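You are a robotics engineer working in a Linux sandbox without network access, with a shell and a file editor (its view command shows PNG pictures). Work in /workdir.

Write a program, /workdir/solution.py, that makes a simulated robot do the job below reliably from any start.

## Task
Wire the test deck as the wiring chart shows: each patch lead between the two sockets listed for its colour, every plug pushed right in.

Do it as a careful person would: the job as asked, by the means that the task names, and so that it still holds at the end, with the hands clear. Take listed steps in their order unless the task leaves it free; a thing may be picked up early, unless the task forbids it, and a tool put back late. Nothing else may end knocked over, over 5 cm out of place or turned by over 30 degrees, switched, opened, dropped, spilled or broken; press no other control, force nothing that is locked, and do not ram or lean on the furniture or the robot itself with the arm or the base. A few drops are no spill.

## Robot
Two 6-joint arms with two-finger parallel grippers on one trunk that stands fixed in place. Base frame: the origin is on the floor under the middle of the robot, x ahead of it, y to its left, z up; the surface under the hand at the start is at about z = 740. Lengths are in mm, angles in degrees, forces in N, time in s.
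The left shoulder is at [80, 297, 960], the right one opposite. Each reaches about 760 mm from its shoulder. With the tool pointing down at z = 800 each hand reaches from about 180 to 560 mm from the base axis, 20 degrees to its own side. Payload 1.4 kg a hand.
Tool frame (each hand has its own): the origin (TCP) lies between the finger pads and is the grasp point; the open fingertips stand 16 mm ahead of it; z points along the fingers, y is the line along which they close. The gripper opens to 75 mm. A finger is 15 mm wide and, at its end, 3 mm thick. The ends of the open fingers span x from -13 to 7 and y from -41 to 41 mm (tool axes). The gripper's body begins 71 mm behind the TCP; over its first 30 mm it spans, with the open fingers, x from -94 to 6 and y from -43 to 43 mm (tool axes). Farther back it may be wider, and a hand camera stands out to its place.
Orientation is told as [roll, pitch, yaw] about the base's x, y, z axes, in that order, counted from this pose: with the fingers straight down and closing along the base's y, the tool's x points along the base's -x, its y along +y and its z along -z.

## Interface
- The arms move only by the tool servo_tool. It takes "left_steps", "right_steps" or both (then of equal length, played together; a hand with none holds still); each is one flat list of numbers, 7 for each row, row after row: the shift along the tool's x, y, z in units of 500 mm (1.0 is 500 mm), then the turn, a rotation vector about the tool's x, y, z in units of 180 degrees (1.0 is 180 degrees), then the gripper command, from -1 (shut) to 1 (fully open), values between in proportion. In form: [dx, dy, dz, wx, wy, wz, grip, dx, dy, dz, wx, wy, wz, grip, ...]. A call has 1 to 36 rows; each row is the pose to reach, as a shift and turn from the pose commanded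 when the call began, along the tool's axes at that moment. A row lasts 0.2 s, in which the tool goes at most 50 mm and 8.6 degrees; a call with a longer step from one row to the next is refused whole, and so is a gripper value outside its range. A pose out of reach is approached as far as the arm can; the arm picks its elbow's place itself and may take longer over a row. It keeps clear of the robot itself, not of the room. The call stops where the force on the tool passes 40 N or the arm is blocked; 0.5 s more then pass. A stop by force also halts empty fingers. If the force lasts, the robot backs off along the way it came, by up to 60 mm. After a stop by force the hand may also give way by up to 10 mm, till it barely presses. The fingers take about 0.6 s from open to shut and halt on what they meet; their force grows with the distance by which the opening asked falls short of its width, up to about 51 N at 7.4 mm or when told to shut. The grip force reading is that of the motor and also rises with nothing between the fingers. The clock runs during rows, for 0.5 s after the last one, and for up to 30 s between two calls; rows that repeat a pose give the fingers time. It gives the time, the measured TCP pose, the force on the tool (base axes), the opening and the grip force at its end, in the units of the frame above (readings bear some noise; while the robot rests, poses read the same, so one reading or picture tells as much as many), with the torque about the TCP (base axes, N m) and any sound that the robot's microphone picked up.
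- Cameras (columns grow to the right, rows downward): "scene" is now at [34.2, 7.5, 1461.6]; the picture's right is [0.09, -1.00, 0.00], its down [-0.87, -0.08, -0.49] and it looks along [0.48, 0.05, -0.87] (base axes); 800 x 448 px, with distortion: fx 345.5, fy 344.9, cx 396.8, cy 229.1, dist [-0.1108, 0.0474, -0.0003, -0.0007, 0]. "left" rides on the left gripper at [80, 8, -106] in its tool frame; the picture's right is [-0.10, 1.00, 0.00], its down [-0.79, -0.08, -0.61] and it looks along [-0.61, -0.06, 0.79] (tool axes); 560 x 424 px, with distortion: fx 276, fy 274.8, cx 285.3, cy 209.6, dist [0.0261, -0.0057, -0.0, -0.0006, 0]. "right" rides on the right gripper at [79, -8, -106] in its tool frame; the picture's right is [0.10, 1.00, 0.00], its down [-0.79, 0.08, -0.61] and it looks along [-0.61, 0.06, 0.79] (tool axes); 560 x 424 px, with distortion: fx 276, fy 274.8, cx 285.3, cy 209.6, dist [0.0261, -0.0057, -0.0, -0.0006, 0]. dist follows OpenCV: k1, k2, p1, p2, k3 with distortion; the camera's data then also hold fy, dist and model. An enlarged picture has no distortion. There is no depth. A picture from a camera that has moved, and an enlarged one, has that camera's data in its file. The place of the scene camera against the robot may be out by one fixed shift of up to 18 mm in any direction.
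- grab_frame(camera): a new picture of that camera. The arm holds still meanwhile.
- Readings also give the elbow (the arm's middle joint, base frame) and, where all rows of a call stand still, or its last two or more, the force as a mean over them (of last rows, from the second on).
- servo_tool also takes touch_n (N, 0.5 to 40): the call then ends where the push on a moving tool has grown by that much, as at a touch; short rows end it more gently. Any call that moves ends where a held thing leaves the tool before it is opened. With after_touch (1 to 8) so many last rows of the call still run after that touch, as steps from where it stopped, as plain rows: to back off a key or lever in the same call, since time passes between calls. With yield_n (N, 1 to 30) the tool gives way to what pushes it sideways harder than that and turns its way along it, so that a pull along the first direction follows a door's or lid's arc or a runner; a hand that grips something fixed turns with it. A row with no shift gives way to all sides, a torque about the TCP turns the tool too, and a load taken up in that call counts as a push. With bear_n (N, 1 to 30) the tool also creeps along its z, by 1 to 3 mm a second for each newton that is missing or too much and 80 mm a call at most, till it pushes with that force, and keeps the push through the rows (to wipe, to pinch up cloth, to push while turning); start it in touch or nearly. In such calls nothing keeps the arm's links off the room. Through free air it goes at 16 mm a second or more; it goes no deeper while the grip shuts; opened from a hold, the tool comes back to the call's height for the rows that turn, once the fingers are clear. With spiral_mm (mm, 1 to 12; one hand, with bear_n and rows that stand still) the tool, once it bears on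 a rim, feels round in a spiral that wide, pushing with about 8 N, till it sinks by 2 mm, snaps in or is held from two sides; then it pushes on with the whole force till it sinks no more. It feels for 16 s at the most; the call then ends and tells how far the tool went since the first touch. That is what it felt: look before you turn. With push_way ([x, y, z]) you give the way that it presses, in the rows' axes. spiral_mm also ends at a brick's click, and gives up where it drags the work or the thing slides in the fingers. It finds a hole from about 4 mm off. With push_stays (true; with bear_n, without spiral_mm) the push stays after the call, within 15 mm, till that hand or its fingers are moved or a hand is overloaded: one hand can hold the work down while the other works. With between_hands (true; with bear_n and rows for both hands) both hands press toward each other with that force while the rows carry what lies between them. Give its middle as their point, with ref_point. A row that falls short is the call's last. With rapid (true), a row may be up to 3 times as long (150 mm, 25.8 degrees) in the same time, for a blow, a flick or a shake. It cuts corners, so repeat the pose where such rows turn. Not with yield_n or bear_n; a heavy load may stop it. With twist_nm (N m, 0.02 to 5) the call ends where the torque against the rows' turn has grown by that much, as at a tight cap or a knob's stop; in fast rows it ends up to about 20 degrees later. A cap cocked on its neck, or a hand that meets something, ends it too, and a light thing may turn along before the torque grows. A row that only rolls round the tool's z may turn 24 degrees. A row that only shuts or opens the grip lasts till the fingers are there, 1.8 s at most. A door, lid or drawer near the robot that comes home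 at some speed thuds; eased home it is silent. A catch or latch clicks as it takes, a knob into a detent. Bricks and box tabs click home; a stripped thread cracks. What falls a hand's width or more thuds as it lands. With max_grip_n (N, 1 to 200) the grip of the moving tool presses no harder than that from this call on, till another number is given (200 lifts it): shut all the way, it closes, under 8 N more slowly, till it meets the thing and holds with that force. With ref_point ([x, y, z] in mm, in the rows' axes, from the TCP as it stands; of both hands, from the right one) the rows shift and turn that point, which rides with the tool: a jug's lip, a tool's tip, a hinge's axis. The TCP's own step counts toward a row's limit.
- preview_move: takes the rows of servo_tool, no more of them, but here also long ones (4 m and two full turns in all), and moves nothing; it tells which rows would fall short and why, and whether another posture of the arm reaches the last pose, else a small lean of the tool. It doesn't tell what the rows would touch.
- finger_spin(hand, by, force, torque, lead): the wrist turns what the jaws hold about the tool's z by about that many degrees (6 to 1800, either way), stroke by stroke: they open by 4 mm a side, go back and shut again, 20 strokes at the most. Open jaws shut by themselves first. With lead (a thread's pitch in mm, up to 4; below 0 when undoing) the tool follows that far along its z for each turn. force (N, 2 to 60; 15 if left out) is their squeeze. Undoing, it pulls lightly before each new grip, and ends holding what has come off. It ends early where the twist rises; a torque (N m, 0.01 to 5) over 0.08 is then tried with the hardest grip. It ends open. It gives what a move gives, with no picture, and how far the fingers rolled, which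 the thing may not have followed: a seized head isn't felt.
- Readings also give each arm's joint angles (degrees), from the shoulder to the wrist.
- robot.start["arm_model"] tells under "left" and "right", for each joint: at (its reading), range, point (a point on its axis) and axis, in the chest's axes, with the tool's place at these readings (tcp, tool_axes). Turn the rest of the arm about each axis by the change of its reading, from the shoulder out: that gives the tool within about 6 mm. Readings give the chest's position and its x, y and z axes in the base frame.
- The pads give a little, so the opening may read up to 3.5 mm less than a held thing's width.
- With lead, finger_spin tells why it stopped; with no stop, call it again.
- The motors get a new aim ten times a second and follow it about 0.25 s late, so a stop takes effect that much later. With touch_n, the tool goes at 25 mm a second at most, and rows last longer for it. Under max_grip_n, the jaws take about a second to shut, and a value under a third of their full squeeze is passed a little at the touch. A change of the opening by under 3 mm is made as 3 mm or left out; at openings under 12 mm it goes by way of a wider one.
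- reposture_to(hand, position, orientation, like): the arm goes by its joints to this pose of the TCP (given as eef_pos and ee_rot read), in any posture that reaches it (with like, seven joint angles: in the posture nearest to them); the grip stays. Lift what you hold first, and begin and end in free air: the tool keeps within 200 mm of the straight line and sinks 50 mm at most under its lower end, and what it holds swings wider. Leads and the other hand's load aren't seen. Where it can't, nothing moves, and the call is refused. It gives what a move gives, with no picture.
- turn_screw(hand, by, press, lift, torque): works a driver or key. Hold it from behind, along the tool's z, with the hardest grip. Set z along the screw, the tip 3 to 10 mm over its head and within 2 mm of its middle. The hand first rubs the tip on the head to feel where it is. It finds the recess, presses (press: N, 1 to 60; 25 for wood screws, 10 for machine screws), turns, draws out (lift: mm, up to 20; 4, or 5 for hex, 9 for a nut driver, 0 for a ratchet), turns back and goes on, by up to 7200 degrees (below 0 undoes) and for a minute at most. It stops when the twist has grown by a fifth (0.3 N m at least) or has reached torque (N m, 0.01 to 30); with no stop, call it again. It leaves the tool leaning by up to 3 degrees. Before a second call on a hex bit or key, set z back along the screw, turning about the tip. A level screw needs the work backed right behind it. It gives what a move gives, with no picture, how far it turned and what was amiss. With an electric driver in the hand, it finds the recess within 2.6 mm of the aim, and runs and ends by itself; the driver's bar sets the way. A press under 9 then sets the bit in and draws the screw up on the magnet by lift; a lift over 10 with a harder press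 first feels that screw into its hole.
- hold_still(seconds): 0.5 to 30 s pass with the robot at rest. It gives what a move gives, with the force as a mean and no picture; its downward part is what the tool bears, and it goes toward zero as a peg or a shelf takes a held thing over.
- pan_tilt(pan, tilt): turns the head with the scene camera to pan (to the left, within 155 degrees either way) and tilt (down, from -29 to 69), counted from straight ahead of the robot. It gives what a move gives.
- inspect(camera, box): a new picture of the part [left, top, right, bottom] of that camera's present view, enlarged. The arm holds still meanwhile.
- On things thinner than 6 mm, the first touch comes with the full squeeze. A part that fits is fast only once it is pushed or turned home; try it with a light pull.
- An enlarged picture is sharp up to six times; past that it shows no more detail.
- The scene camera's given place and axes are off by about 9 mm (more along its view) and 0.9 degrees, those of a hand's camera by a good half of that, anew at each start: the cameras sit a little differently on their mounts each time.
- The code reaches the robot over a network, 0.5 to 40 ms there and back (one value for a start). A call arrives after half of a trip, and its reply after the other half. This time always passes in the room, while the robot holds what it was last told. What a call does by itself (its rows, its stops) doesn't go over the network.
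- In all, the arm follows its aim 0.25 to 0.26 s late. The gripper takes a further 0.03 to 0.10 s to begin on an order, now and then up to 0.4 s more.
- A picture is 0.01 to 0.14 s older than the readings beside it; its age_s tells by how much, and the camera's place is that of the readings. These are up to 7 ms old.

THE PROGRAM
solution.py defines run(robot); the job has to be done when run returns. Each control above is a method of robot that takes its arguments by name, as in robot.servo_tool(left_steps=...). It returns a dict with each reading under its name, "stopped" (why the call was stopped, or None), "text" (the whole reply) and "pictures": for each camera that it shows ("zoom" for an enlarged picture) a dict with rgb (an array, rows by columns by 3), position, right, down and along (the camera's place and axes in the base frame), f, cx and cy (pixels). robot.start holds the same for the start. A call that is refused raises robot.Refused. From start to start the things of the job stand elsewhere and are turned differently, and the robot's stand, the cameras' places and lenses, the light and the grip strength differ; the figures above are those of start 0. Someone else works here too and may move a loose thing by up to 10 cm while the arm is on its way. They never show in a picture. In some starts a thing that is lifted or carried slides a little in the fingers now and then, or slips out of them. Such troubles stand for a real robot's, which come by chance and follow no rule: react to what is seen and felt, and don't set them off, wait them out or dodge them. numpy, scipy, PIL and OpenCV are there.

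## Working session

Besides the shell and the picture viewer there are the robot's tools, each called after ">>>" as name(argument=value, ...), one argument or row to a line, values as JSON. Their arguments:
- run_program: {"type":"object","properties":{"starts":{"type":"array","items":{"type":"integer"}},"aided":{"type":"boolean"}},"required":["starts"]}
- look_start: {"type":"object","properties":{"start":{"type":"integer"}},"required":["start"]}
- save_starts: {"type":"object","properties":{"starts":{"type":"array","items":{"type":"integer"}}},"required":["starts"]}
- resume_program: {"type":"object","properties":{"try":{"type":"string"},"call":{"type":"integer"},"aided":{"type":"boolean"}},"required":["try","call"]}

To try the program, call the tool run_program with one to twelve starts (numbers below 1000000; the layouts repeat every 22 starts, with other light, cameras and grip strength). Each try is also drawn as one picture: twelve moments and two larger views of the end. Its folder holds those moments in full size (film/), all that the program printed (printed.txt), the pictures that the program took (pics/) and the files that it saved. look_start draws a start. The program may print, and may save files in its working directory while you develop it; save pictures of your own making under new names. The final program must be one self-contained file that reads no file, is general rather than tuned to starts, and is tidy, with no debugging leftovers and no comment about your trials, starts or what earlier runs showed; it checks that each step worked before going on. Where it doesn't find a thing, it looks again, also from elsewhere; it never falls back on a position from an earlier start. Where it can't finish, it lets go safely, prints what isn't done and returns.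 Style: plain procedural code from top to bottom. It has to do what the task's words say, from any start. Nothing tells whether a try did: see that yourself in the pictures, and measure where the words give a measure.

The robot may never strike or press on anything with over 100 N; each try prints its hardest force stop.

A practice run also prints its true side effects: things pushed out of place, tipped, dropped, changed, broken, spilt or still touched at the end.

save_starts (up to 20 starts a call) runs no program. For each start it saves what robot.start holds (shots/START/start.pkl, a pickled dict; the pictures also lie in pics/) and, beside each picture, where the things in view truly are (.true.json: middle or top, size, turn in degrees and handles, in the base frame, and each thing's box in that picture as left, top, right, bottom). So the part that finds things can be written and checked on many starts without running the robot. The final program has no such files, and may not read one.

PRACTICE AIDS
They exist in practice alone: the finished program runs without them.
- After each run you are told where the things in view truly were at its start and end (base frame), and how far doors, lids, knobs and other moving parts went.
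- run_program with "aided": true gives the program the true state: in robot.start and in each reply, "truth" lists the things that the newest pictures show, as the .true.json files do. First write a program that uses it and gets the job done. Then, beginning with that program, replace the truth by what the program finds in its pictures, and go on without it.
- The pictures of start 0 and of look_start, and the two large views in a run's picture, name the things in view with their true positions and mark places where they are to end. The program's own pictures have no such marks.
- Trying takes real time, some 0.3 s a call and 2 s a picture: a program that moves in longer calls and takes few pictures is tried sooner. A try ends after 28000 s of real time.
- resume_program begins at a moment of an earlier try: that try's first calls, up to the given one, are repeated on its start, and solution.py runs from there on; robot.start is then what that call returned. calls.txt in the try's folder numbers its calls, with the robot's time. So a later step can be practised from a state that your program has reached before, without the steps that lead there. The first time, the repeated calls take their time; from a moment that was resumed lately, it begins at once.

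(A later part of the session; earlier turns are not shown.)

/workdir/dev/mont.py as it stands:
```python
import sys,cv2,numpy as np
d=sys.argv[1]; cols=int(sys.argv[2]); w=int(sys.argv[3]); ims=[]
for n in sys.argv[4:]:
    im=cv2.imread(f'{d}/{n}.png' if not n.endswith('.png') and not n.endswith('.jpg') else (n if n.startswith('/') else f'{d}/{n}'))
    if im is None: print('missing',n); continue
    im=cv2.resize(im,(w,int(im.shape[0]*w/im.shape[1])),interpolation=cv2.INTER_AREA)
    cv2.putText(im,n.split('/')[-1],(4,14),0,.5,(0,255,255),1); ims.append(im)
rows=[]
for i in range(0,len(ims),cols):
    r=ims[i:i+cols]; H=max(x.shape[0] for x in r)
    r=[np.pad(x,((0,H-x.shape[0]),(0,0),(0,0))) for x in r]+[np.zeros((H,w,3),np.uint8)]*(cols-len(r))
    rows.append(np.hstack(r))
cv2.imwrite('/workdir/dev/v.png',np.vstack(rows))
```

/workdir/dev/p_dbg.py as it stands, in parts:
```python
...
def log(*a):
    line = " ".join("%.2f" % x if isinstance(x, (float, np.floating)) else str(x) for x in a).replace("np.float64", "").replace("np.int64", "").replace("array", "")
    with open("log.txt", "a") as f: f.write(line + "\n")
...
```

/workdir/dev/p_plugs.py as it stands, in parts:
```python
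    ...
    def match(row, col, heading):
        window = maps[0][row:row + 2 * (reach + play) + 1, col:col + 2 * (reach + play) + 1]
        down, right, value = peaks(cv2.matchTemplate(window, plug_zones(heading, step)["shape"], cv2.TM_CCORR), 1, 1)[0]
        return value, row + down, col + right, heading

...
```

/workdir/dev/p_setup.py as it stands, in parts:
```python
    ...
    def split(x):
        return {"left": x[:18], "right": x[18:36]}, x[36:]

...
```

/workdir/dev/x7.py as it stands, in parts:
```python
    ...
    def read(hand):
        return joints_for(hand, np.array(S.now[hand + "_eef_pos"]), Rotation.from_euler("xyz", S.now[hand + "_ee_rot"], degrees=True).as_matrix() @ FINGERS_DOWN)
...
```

View /workdir/dev/v1.png

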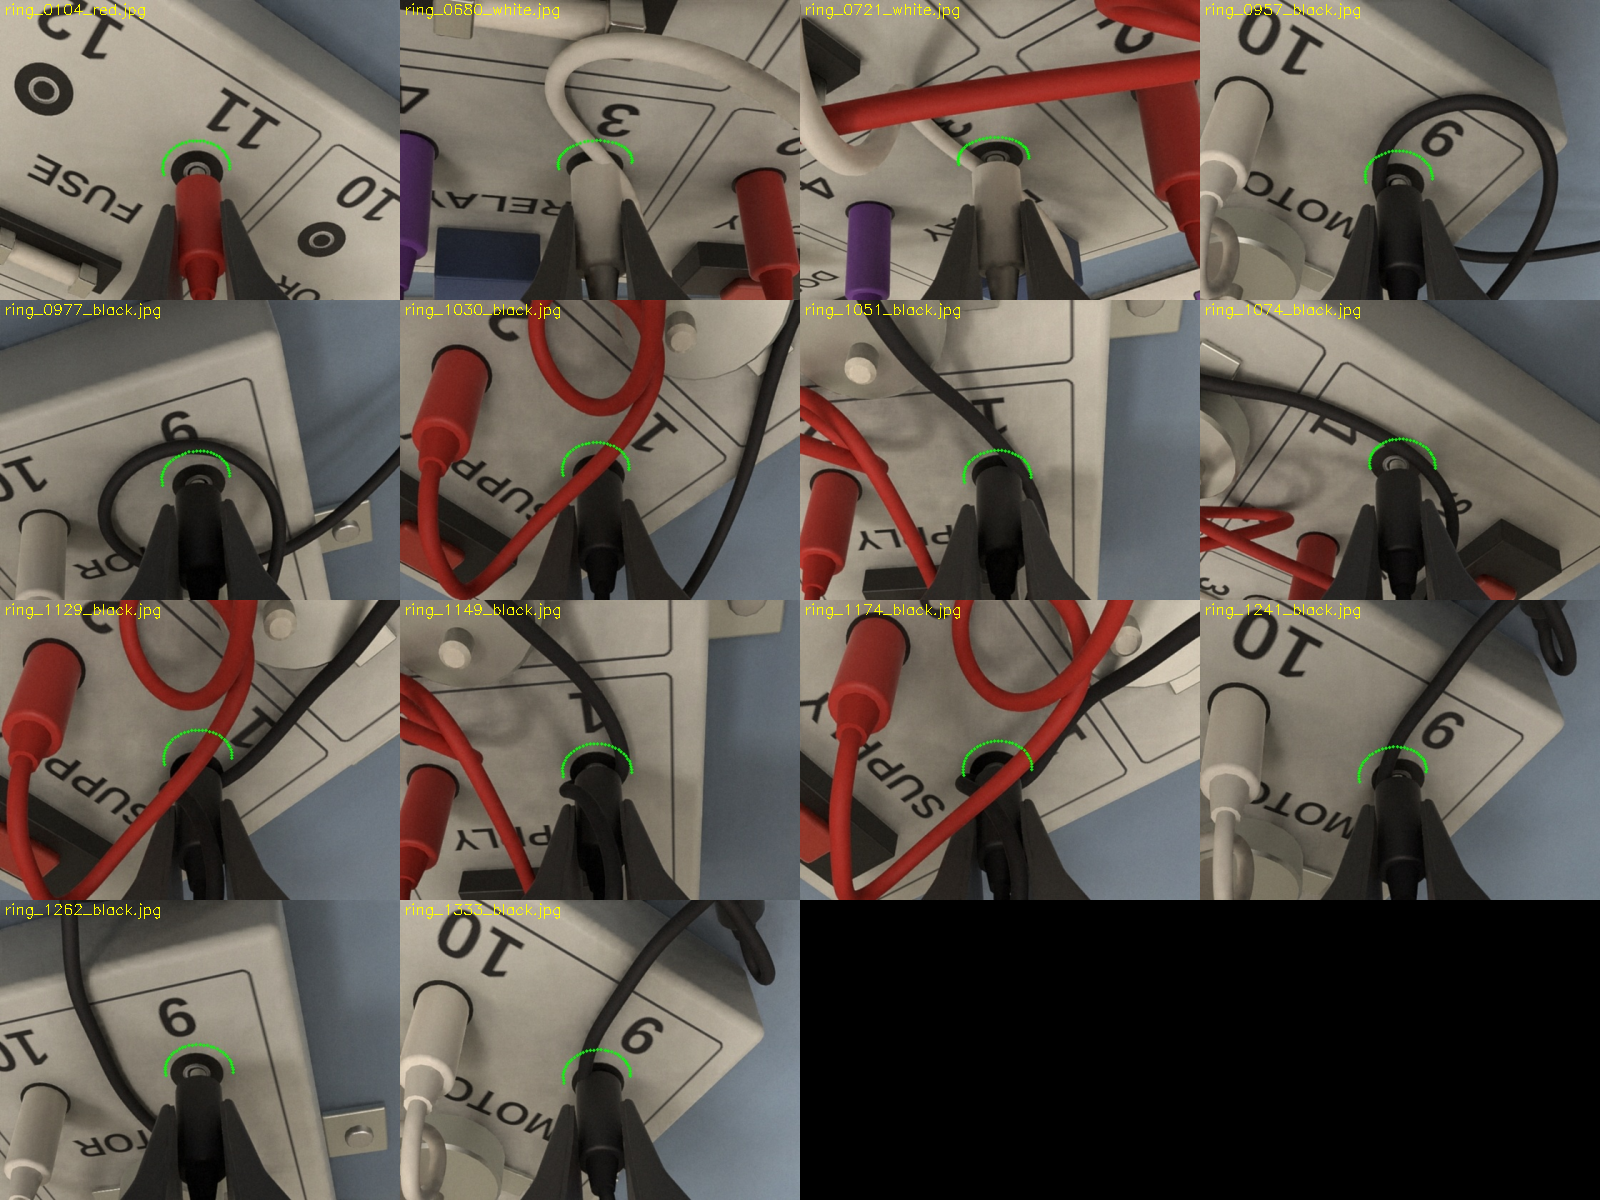

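View /workdir/dev/v2.png

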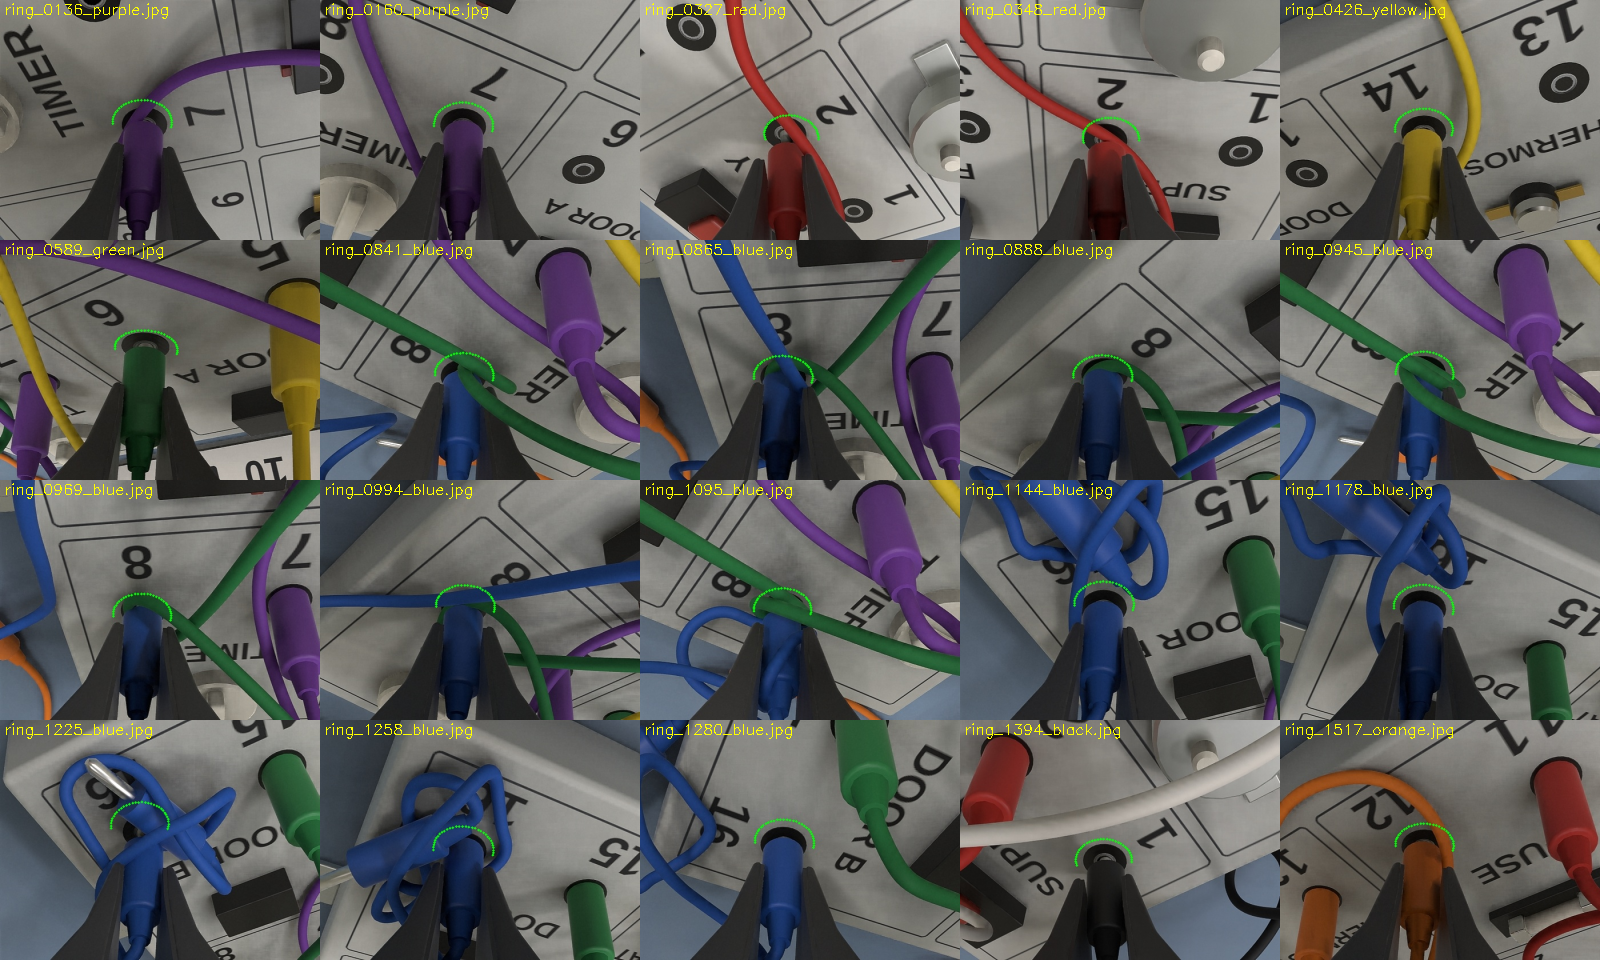

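View /workdir/dev/v.png

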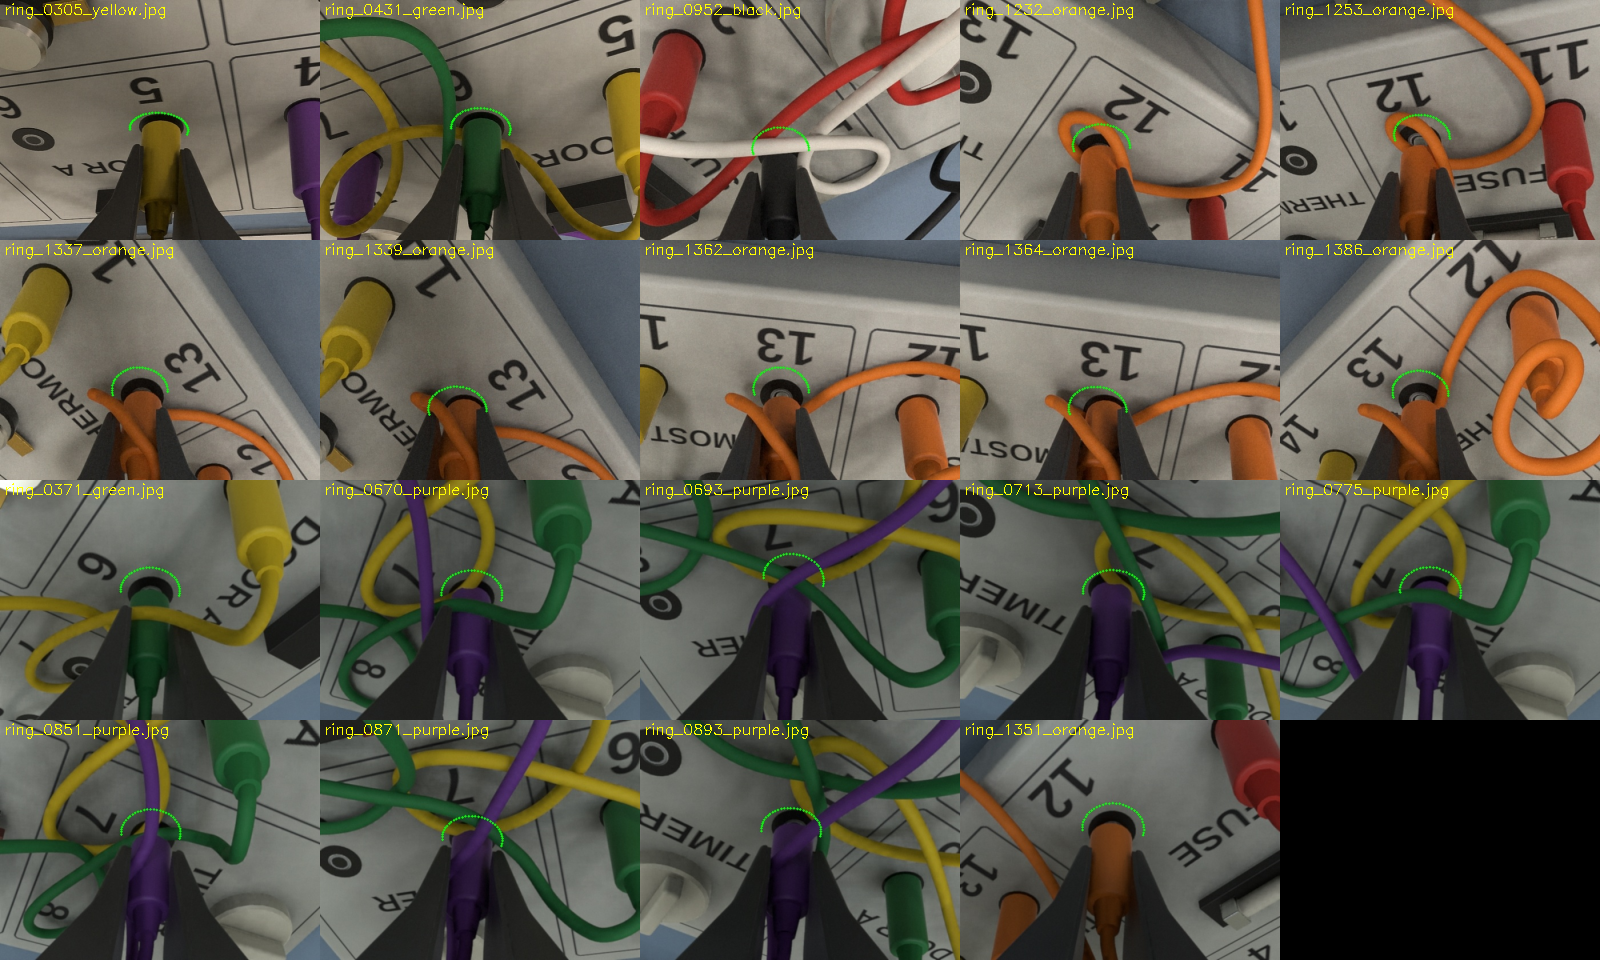

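```bash
cd /workdir; cat dev/pu.py; python3 - <<'E'
import re,glob
for d in sorted(glob.glob('runs/032_start*')):
    L=open(d+'/log.txt').read().split('\n')
    cur=[];col=''
    for l in L:
        if l and not l.startswith(' ') and 't=' in l: col=l[:3]
        m=re.match(r'\s+(push|pull) (\d+) \[(.*?)\] \[(.*?)\] (.*)',l)
        if l.startswith('   aim'):
            if any('R' in c for c in cur): print(d[-2:],pc,' '.join(cur))
            cur=[]; pc=col
        if m:
            z=float(m[3].split()[2]); f=[float(x) for x in m[4].split()]
            cur.append('%s%s:%.1f%s'%('' if m[1]=='push' else '^',m[2],z,'!' if 'snap' in m[5] else ''))
        m=re.match(r'\s+ring #(\d+) (\S+)',l)
        if m: cur.append('R#%s=%s'%(m[1],m[2]))
    if any('R' in c for c in cur): print(d[-2:],pc,' '.join(cur))
E
```

```text
import glob,re,collections,sys
num=lambda l:[float(x) for x in re.findall(r'-?\d+\.?\d*',l)]
for run in sys.argv[1:]:
    C=collections.Counter()
    for d in sorted(glob.glob(f'runs/{run}*')):
        seq=[];out=[]
        def end():
            if len(seq)>2: out.append(f'{col} h{h:.0f} '+' '.join(f'{z:.0f}{"!" if s else ""}' for f,z,s,xy in seq))
            if seq: C[(len(seq),seq[-1][0],seq[-1][2])]+=1
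        for l in open(f'{d}/log.txt'):
            if l.startswith('   aim') or re.match(r'[a-z]+ t=',l): end(); seq=[]
            if l.startswith('   aim'): h=num(l)[3]
            if l.startswith('   push') :
                n=num(l)
                if n[0]!=2: seq.append((int(n[0]),n[3],'snap' in l,round((n[1]**2+n[2]**2)**.5,1)))
            if re.match(r'[a-z]+ t=',l): col=l.split()[0][:3]+l.split()[2]
        end(); print(d[5:],' | '.join(out))
    print(run,sorted(C.items()))Traceback (most recent call last):
  File "<stdin>", line 12, in <module>
ValueError: could not convert string to float: '0.4,'
```

```bash
cd /workdir; cat > dev/pu2.py <<'E'
import re,glob,sys
num=lambda l:[float(x) for x in re.findall(r'-?\d+\.?\d*',l)]
for d in sorted(glob.glob('runs/%s_start*'%sys.argv[1])):
    L=open(d+'/log.txt').read().split('\n')
    cur=[];col=''
    for l in L+['   aim']:
        if l and not l.startswith(' ') and 't=' in l: col=l[:3]
        if l.startswith('   aim'):
            if any('R' in c for c in cur): print(d[-2:],pc,' '.join(cur))
            cur=[]; pc=col
        if l.startswith('   push') or l.startswith('   pull'):
            n=num(l)
            cur.append('%s%d:%.1f%s'%('' if 'push' in l else '^',n[0],n[3],'!' if 'snap' in l else ''))
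        m=re.match(r'\s+ring #(\d+) (\S+)',l)
        if m: cur.append('R#%s=%s'%(m[1],m[2]))
E
python3 dev/pu2.py 032 | cut -c1-130; python3 - <<'E'
import re,glob,numpy as np
num=lambda l:[float(x) for x in re.findall(r'-?\d+\.?\d*',l)]
D={}
for d in sorted(glob.glob('/workdir/runs/032_start*')):
    for l in open(d+'/log.txt'):
        if l.startswith('   push') and 'snap' in l:
            n=num(l); D.setdefault(n[0],[]).append(n[3])
for k,v in D.items(): print(k,len(v),np.percentile(v,[0,5,25,50,75,95,100]))
E
```

```text
44 yel 14:-9.0 23:-10.7 R#311=0.78 2:-9.9 ^8:-8.9 ^14:29.4
44 gre 14:-13.4 23:-16.6 R#497=0.06 30:-27.7! 2:-23.3
44 whi 14:-10.5 23:-13.1 R#715=0.11 30:-22.9! 2:-20.1
44 bla 14:-9.4 23:-10.7 R#923=0.08 30:-24.9! 2:-22.3
44 bla 14:-9.7 23:-12.1 R#989=0.82 2:-11.0 ^8:-10.3 ^14:28.2
45 red 14:-9.3 23:-12.3 R#284=0.10 30:-23.4! 2:-19.1
45 blu 14:-11.2 23:-13.4 R#779=0.88 2:-11.6 ^8:-10.6 ^14:-9.9 ^20:40.5
45 ora 14:-10.3 23:-13.3 R#1045=0.06 30:-21.4! 2:-18.3
46 bla 14:-11.0 23:-13.4 R#1029=0.98 2:-11.2 ^8:-9.9 ^14:-9.5 ^20:36.2
47 yel 14:-13.7 23:-17.8 R#305=0.05 30:-24.4! 2:-20.4
47 gre 14:-12.2 23:-18.1 R#431=0.46 2:-15.3 ^8:-11.9 ^14:18.6
47 bla 14:-9.3 23:-12.3 R#952=0.82 2:-11.0 ^8:-10.4 ^14:-9.8 ^20:37.2
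47 ora 14:-9.6 23:-12.1 R#1232=0.72 2:-11.5 ^8:-11.1 ^14:-10.9 ^20:33.8
47 ora 14:-7.4 23:-7.9 R#1253=0.63 2:-7.4 ^8:-6.5
47 ora 14:-9.0 23:-11.0 R#1337=0.20 30:-21.8 R#1339=0.76 2:-17.1 ^8:-16.6 ^14:-16.2 ^20:-14.1 ^26:38.4
47 ora 14:-7.9 23:-8.5 R#1362=0.21 30:-18.8 R#1364=0.74 2:-16.9 ^8:-16.2 ^14:-15.9 ^20:-15.3 ^26:37.2
47 ora 14:-7.9 23:-8.2 R#1386=0.72 2:-7.6 ^8:-7.0
48 yel 14:-9.5 23:-11.8 R#324=0.05 30:-20.9! 2:-18.1
48 yel 14:-11.5 23:-14.7 R#377=0.10 30:-23.4! 2:-20.1
48 gre 14:-11.2 23:-14.2 R#491=0.21 30:-19.1 R#493=0.66 2:-15.1 ^8:-12.2 ^14:-10.9 ^20:-10.2 ^26:60.0
48 gre 14:-11.8 23:-16.2 R#516=0.79 2:-14.1 ^8:-10.8 ^14:12.7
48 blu 14:-10.2 23:-11.8 R#791=0.06 30:-21.7! 2:-18.4
48 ora 14:-7.2 23:-8.8 R#987=0.08 30:-22.3! 2:-19.2
49 pur 14:-10.0 23:-13.5 R#136=0.04 30:-21.7! 2:-19.0
49 gre 14:-10.7 23:-14.6 R#728=0.22 30:-19.2 R#730=0.36 2:-16.3 ^8:-13.6 ^14:15.2
49 blu 14:-9.4 23:-11.1 R#884=0.82 2:-9.4 ^8:-8.6 ^14:17.6
49 blu 14:-10.1 23:-13.8 R#905=0.06 30:-21.6! 2:-19.0
49 bla 14:-10.4 23:-12.7 R#1019=0.31 2:-10.8 ^8:-10.0 ^14:-8.5 ^20:44.7
49 bla 14:-11.2 23:-15.0 R#1041=0.52 2:-12.9 ^8:-11.6 ^14:-5.3
49 bla 14:-11.2 23:-14.3 R#1062=0.29 2:-12.5 ^8:-11.4 ^14:1.9
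49 bla 14:-11.8 23:-15.4 R#1127=0.49 2:-13.7 ^8:-12.6 ^14:-5.6
49 bla 14:-10.7 23:-14.7 R#1149=0.47 2:-12.8 ^8:-11.7 ^14:-10.8 ^20:39.0
49 bla 14:-10.8 23:-12.7 R#1171=0.27 2:-11.3 ^8:-10.2 ^14:12.7
49 bla 14:-10.3 23:-13.6 R#1228=0.55 2:-11.9 ^8:-10.9 ^14:-10.2 ^20:39.1
49 bla 14:-9.9 23:-14.1 R#1250=0.39 2:-12.3 ^8:-11.4 ^14:-6.1
49 bla 14:-11.5 23:-15.0 R#1272=0.34 2:-13.4 ^8:-12.1 ^14:-6.4
49 bla 14:-12.6 23:-15.2 R#1360=0.57 2:-13.9 ^8:-12.7 ^14:26.5
49 bla 14:-11.2 23:-15.3 R#1381=0.38 2:-13.5 ^8:-11.0 ^14:14.9
49 bla 14:-12.1 23:-15.9 R#1415=0.73 2:-14.3 ^8:-13.2 ^14:-11.4 ^20:41.3
49 bla 14:-8.1 23:-9.8 R#1472=0.42 2:-7.9 ^8:-7.1 ^14:21.7
49 bla 14:-9.4 23:-10.7 R#1492=0.29 2:-9.3 ^8:-8.2 ^14:13.1
49 bla 14:-11.1 23:-12.1 R#1526=0.41 2:-10.7 ^8:-9.5 ^14:16.5
49 bla 14:-9.0 23:-10.4 R#1582=0.45 2:-9.0 ^8:-8.0 ^14:21.7
49 bla 14:-10.4 23:-13.6 R#1604=0.73 2:-11.7 ^8:-10.8 ^14:6.3
49 bla 14:-7.4 23:-8.3 R#1627=0.35 2:-6.9
50 red 14:-8.4 23:-9.9 R#104=0.04 30:-23.1! 2:-20.5
50 whi 14:-12.4 23:-15.8 R#680=0.44 2:-14.0 ^8:-13.0 ^14:-11.3 ^20:35.9
50 whi 14:-12.3 23:-14.0 R#721=0.55 2:-12.2 ^8:-10.9 ^14:24.7
50 bla 14:-8.5 23:-9.5 R#957=0.93 2:-8.5 ^8:-7.8 ^14:22.0
50 bla 14:-11.4 23:-13.9 R#977=0.12 30:-28.4! 2:-24.0
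50 bla 14:-9.4 23:-12.7 R#1030=0.97 2:-11.4 ^8:-10.7 ^14:22.7
50 bla 14:-11.0 23:-15.0 R#1051=0.52 2:-13.7 ^8:-13.0 ^14:-11.8 ^20:34.0
50 bla 14:-8.7 23:-10.2 R#1074=0.75 2:-9.0 ^8:-8.4 ^14:10.4
50 bla 14:-7.7 23:-10.4 R#1129=0.96 2:-9.1 ^8:-8.2 ^14:-6.8
50 bla 14:-11.6 23:-14.1 R#1149=0.76 2:-12.8 ^8:-12.0 ^14:-11.0 ^20:38.7
50 bla 14:-10.6 23:-12.9 R#1174=0.92 2:-11.5 ^8:-10.7 ^14:9.4 ^8:-15.4 ^14:-13.2 ^20:36.4
50 bla 14:-9.2 23:-11.4 R#1241=0.95 2:-10.2 ^8:-9.4 ^14:-8.9 ^20:33.2
50 bla 14:-8.7 23:-10.5 R#1262=0.08 30:-24.8! 2:-22.4 ^8:-15.5 ^14:-12.5 ^20:37.0
50 bla 14:-11.5 23:-14.3 R#1333=1.00 2:-13.1 ^8:-11.8 ^14:8.8
51 pur 14:-13.2 23:-18.3 R#140=0.08 30:-23.6! 2:-18.1
51 red 14:-10.2 23:-12.8 R#249=0.11 30:-15.6! 2:-15.6
51 red 14:-11.6 23:-14.0 R#298=0.88 2:-12.4 ^8:-11.1 ^14:9.1
51 red 14:-10.3 23:-12.9 R#319=0.05 30:-21.6! 2:-17.2
51 yel 14:-11.9 23:-16.4 R#377=0.06 30:-21.4! 2:-17.3
51 gre 14:-11.9 23:-16.3 R#552=0.07 30:-22.8! 2:-17.5
51 whi 14:-13.6 23:-18.8 R#674=0.96 2:-15.4 ^8:-12.9 ^14:-11.2 ^20:39.3
51 whi 14:-12.6 23:-17.9 R#698=0.81 2:-14.1 ^8:-11.9 ^14:-10.5 ^20:40.4
51 blu 14:-12.5 23:-17.5 R#890=0.90 2:-13.4 ^8:-11.3 ^14:-9.8 ^20:-8.8 ^26:50.4
51 bla 14:-10.1 23:-11.1 R#984=0.06 30:-21.9! 2:-18.7
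51 bla 14:-11.3 23:-13.4 R#1032=0.08 30:-22.3! 2:-18.8
52 bla 14:-10.1 23:-14.6 R#979=0.91 2:-13.7 ^8:-13.2 ^14:-12.8 ^20:32.3
59 gre 14:-9.2 23:-12.2 R#371=0.09 30:-23.4! 2:-19.0
59 pur 14:-10.4 23:-15.2 R#670=0.90 2:-12.3 ^8:-10.1 ^14:30.1
59 pur 14:-10.2 23:-12.8 R#693=1.10 2:-9.9 ^8:-7.8 ^14:27.6
59 pur 14:-10.7 23:-15.2 R#713=0.78 2:-12.3 ^8:-10.4 ^14:19.6
59 pur 14:-12.5 23:-16.5 R#775=0.71 2:-13.3 ^8:-10.0 ^14:11.8
59 pur 14:-8.1 23:-10.9 R#851=0.80 2:-7.9 ^8:-5.9
59 pur 14:-11.9 23:-15.6 R#871=0.92 2:-12.6 ^8:-9.7 ^14:29.8
59 pur 14:-10.0 23:-13.0 R#893=0.80 2:-10.1 ^8:-8.1 ^14:35.4
59 ora 14:-9.8 23:-14.1 R#1351=0.12 30:-24.9! 2:-20.7
64 pur 14:-10.3 23:-13.5 R#136=0.70 2:-11.0 ^8:-9.3 ^14:-8.0 ^20:49.4
64 pur 14:-11.0 23:-14.8 R#160=0.06 30:-23.8! 2:-19.5
64 red 14:-7.7 23:-9.3 R#327=0.90 2:-7.0 ^8:-5.2
64 red 14:-9.2 23:-12.4 R#348=0.69 2:-9.7 ^8:-8.3 ^14:6.4
64 yel 14:-10.2 23:-13.6 R#426=0.09 30:-23.2! 2:-19.6
64 gre 14:-12.4 23:-16.2 R#589=0.07 30:-24.1! 2:-19.7
64 blu 14:-10.3 23:-14.6 R#841=0.80 2:-11.6 ^8:-10.2 ^14:-9.1 ^20:37.6
64 blu 14:-10.6 23:-16.1 R#865=0.89 2:-13.1 ^8:-11.5 ^14:-10.4 ^20:34.0
64 blu 14:-10.3 23:-15.7 R#888=0.59 2:-13.0 ^8:-11.3 ^14:-8.6 ^20:40.9
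64 blu 14:-11.7 23:-15.1 R#945=0.80 2:-12.6 ^8:-11.1 ^14:-9.8 ^20:39.3
64 blu 14:-10.6 23:-15.6 R#969=0.46 2:-12.9 ^8:-11.4 ^14:-10.2 ^20:33.5
64 blu 14:-11.7 23:-15.3 R#994=0.83 2:-12.3 ^8:-10.8 ^14:-9.7 ^20:37.5
64 blu 14:-10.9 23:-13.2 R#1095=0.60 2:-10.4 ^8:-8.9 ^14:29.5 ^8:-16.0 ^14:-15.4 ^20:20.5
64 blu 14:-10.1 23:-13.8 R#1144=0.91 2:-11.5 ^8:-10.0 ^14:-9.4 ^20:26.5
64 blu 14:-11.6 23:-15.2 R#1178=0.15 30:-23.1! 2:-19.6 ^8:-14.2 ^14:-13.8 ^20:-10.3 ^26:54.2
64 blu 14:-10.5 23:-11.6 R#1225=0.52 2:-9.2 ^8:-8.0 ^14:29.7
64 blu 14:-11.5 23:-17.1 R#1258=0.70 2:-15.6 ^8:-14.5 ^14:-13.7 ^20:-10.7 ^26:51.0
64 blu 14:-11.0 23:-14.1 R#1280=0.05 30:-21.8! 2:-18.5
64 bla 14:-10.2 23:-12.9 R#1394=0.16 30:-24.1! 2:-20.2
64 ora 14:-10.6 23:-14.0 R#1517=0.75 2:-11.7 ^8:-9.5 ^14:20.6
23.0 133 [-21.6  -20.18 -18.6  -17.6  -16.8  -16.02 -14.9 ]
14.0 14 [-17.4   -16.88  -16.275 -15.8   -15.6   -14.765 -14.7  ]
30.0 30 [-28.4   -26.44  -24.025 -23.1   -21.725 -21.125 -15.6  ]
```

```bash
cd /workdir; python3 dev/mont.py runs 3 620 $(cd runs; for d in 032_start*; do ls $d/o_* | tail -1; done)
```

```text
(no output)
```

View /workdir/dev/v.png

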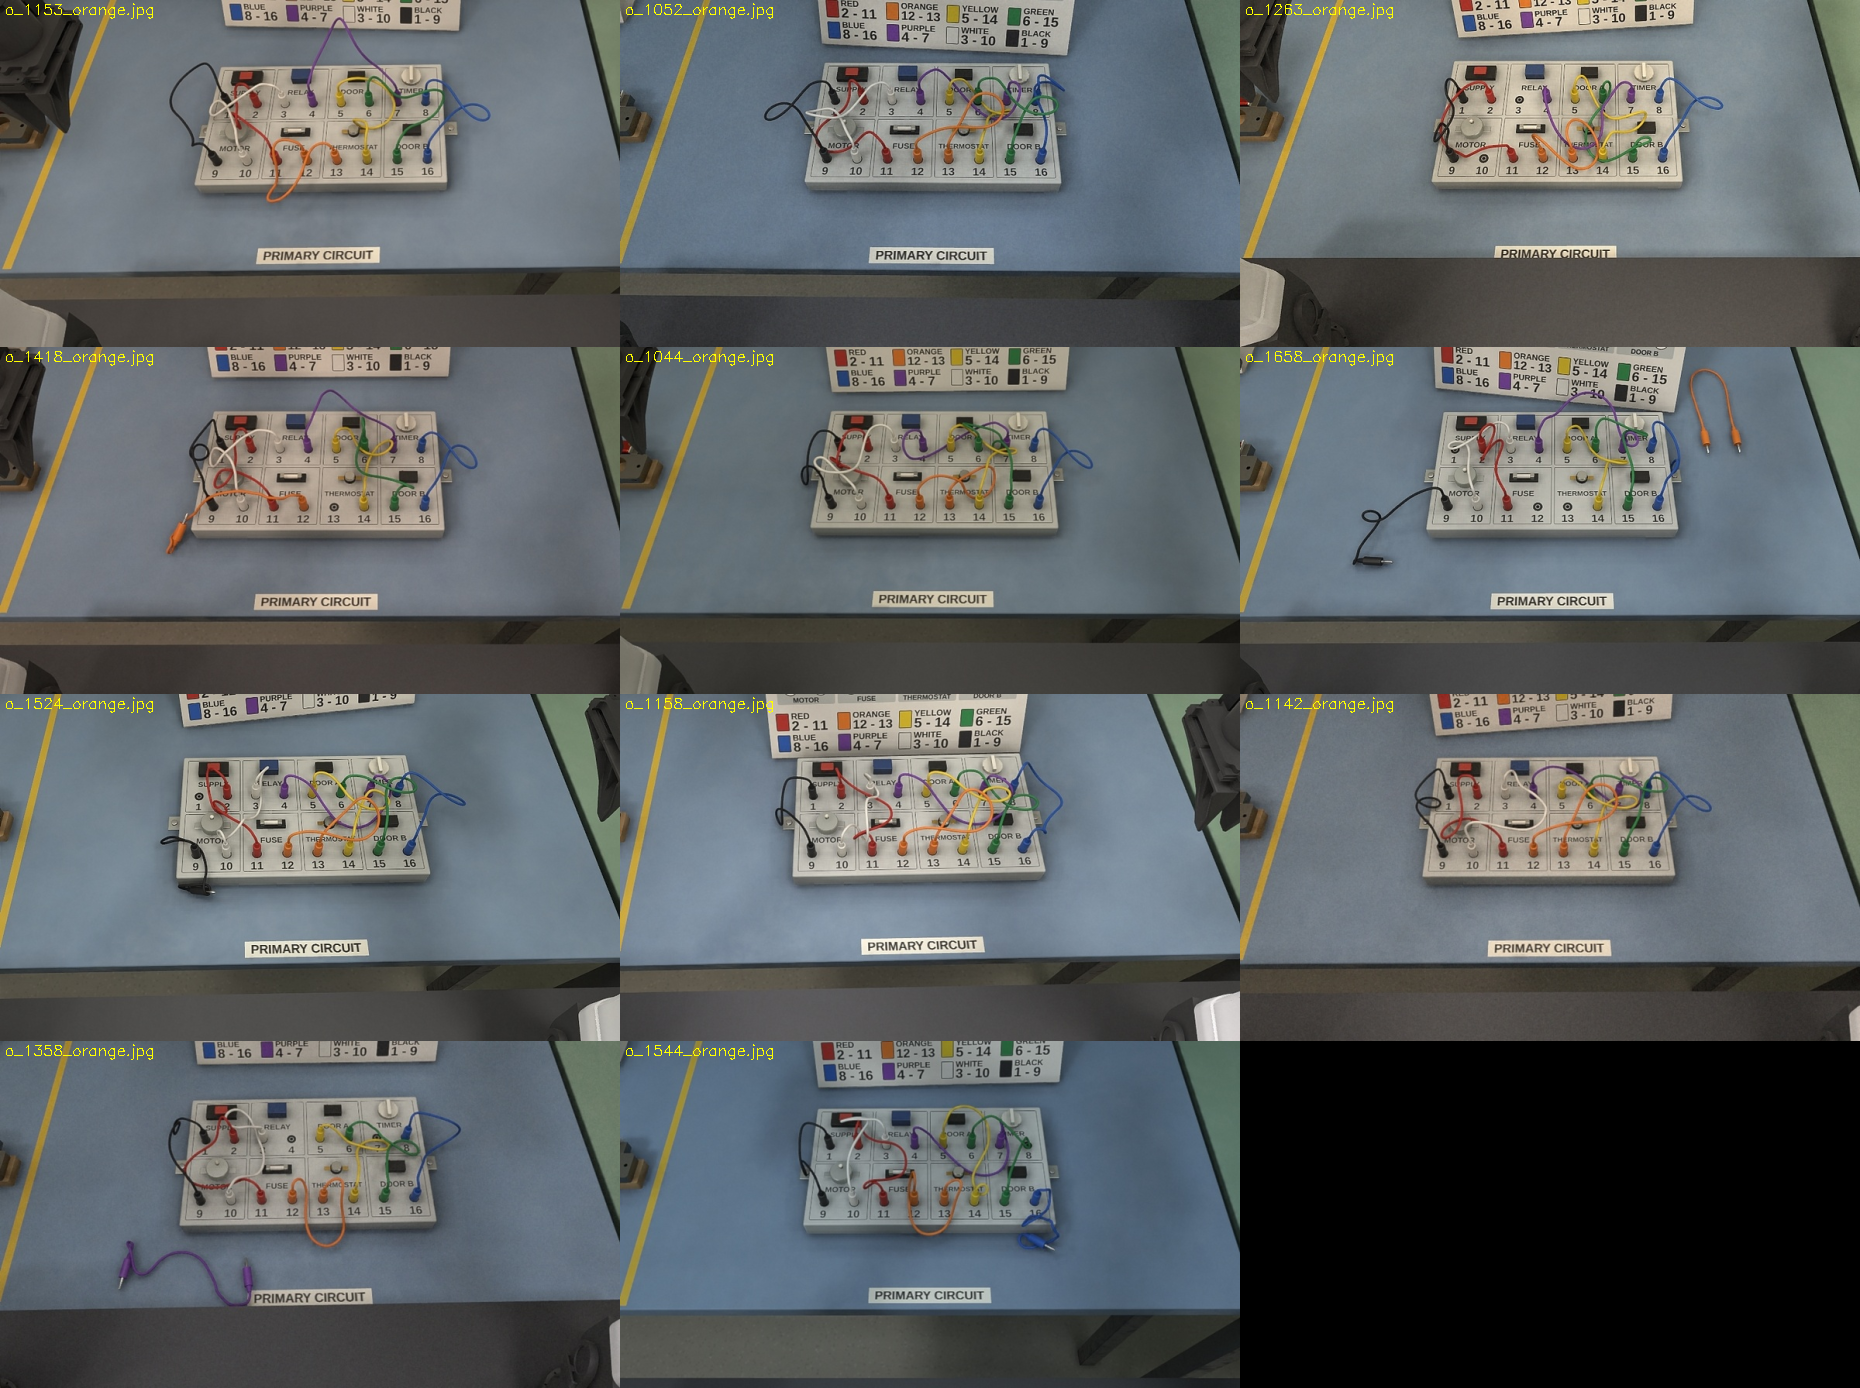

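```bash
cd /workdir; grep -n "place" runs/032_start59/log.txt | head -12; grep -n "place" runs/032_start46/log.txt | head; python3 dev/sm.py 032 | sed -n '/start46/,/start47/p' | cut -c1-100; python3 dev/mont.py runs/032_start46 3 620 $(ls runs/032_start46 | grep '^[fo]_' | sort -t_ -k2 | head -12)
```

```text
6:   place purple {'red': 0, 'yel': 0, 'gre': 0, 'whi': 122, 'blu': 0, 'bla': 0, 'ora': 0}
7:   place red {'pur': 0, 'yel': 0, 'gre': 0, 'whi': 25, 'blu': 0, 'bla': 56, 'ora': 0}
45:   place purple {'yel': 0, 'gre': 0, 'whi': 122, 'blu': 0, 'bla': 0, 'ora': 0}
46:   place yellow {'pur': 0, 'gre': 0, 'whi': 0, 'blu': 0, 'bla': 0, 'ora': 0}
85:   place purple {'gre': 0, 'whi': 121, 'blu': 0, 'bla': 0, 'ora': 0}
86:   place green {'pur': 0, 'whi': 0, 'blu': 0, 'bla': 0, 'ora': 0}
127:   place purple {'whi': 121, 'blu': 0, 'bla': 0, 'ora': 0}
128:   place white {'pur': 0, 'blu': 0, 'bla': 0, 'ora': 0}
191:   place purple {'blu': 0, 'bla': 0, 'ora': 0}
342:   place blue {'bla': 0, 'ora': 0}
386:   place black {'ora': 0}
425:   place orange {}
6:   place purple {'red': 0, 'yel': 0, 'gre': 0, 'whi': 120, 'blu': 0, 'bla': 0, 'ora': 0}
7:   place red {'pur': 0, 'yel': 0, 'gre': 0, 'whi': 65, 'blu': 0, 'bla': 59, 'ora': 0}
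61:   place purple {'yel': 0, 'gre': 0, 'whi': 120, 'blu': 0, 'bla': 0, 'ora': 0}
62:   place yellow {'pur': 0, 'gre': 0, 'whi': 34, 'blu': 0, 'bla': 0, 'ora': 0}
101:   place purple {'gre': 0, 'whi': 120, 'blu': 0, 'bla': 0, 'ora': 0}
102:   place green {'pur': 0, 'whi': 78, 'blu': 0, 'bla': 0, 'ora': 0}
143:   place purple {'whi': 120, 'blu': 0, 'bla': 0, 'ora': 0}
144:   place white {'pur': 0, 'blu': 0, 'bla': 0, 'ora': 0}
198:   place purple {'blu': 0, 'bla': 0, 'ora': 0}
244:   place blue {'bla': 0, 'ora': 0}
== 032_start46 [389.5 70.6  0.01 1264 4387.14 missing [3, 10] steps 26
red #64 l-12 c3(-122,254,w200) |0,8,77 p2.7 |0,7,10 40>!
red #111 UNPLUG RG^^ |-1,3,12 40>ff.!
red #145 l6r15a-25 c47(-108,165,w122) |1,4,85 p2.6 |3,2,10 60>.!
yel #209 r0 c0(12,-369,w176) |0,5,90 p2.7 |-3,7,13 -30>.!
yel #258 r6 c1(-73,-246,w290) |-0,10,95 p2.9 |1,10,12 -30>.!
gre #321 r12 c3(211,-376,w160) |-8,6,104 p2.7 RG |-1,6,13 -30>.!
gre #375 r0 c1(-64,-277,w292) |-4,9,90 p2.6 RG |-1,7,11 -60>.!
whi #433 r0X c40(-35,-291,w136)
whi #464 r0X c40(-131,-318,w274)
whi #495 r0X c40(-135,-318,w278)
whi #540 r0XC c59(116,-471,w144) SB#542 it wasn't where it had been seen
whi #576 l0r-15XC c47(-174,24,w96) SB#584 its plug isn't between the fingers
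whi #618 r0XC c67(88,-464,w156) SB#620 it wasn't where it had been seen
whi #654 r18bXC c77(226,-467,w0) SB#656 it wasn't where it had been seen
whi #690 r0bXC c66(40,-468,w0) SB#692 it wasn't where it had been seen
pur #719 l6 c3(180,345,w168) |-0,4,96 p2.6 |-3,6,10 70>.!
pur #768 r0bX c82(-105,67,w180)
pur #787 l6 c3(-124,-53,w72) |-0,6,95 p2.9 |-2,6,11 50>f.!
blu #851 l0X c41(-44,379,w198)
blu #872 r0r15a-25 c25(-169,-74,w294) |-4,10,95 p2.6 RG |-1,6,11 -30>.!
blu #926 r0 c0(-72,-270,w170) |4,6,85 p2.6 |4,4,11 -60>.!
bla #988 l0 c1(111,238,w144) |1,6,91 p2.6 |-1,5,10 40>..C^^^ |-1,5,10 -10>!
bla #1057 l0r-15 c8(-75,217,w166) |4,6,78 p2.7 |5,1,10 p2.9 RG |1,6,10 60>.!
ora #1140 r0X c40(117,-316,w168)
ora #1161 l0 c0(-151,-73,w96) |1,6,90 p2.6 |-1,6,10 40>.!
ora #1209 l0r-15 c8(-62,231,w144) |-3,6,91 p2.6 |-4,10,11 50>ff. 50>!
== 032_start47 [436.5 83.  0.08 1419 4674.28 missing [13] steps 24
```

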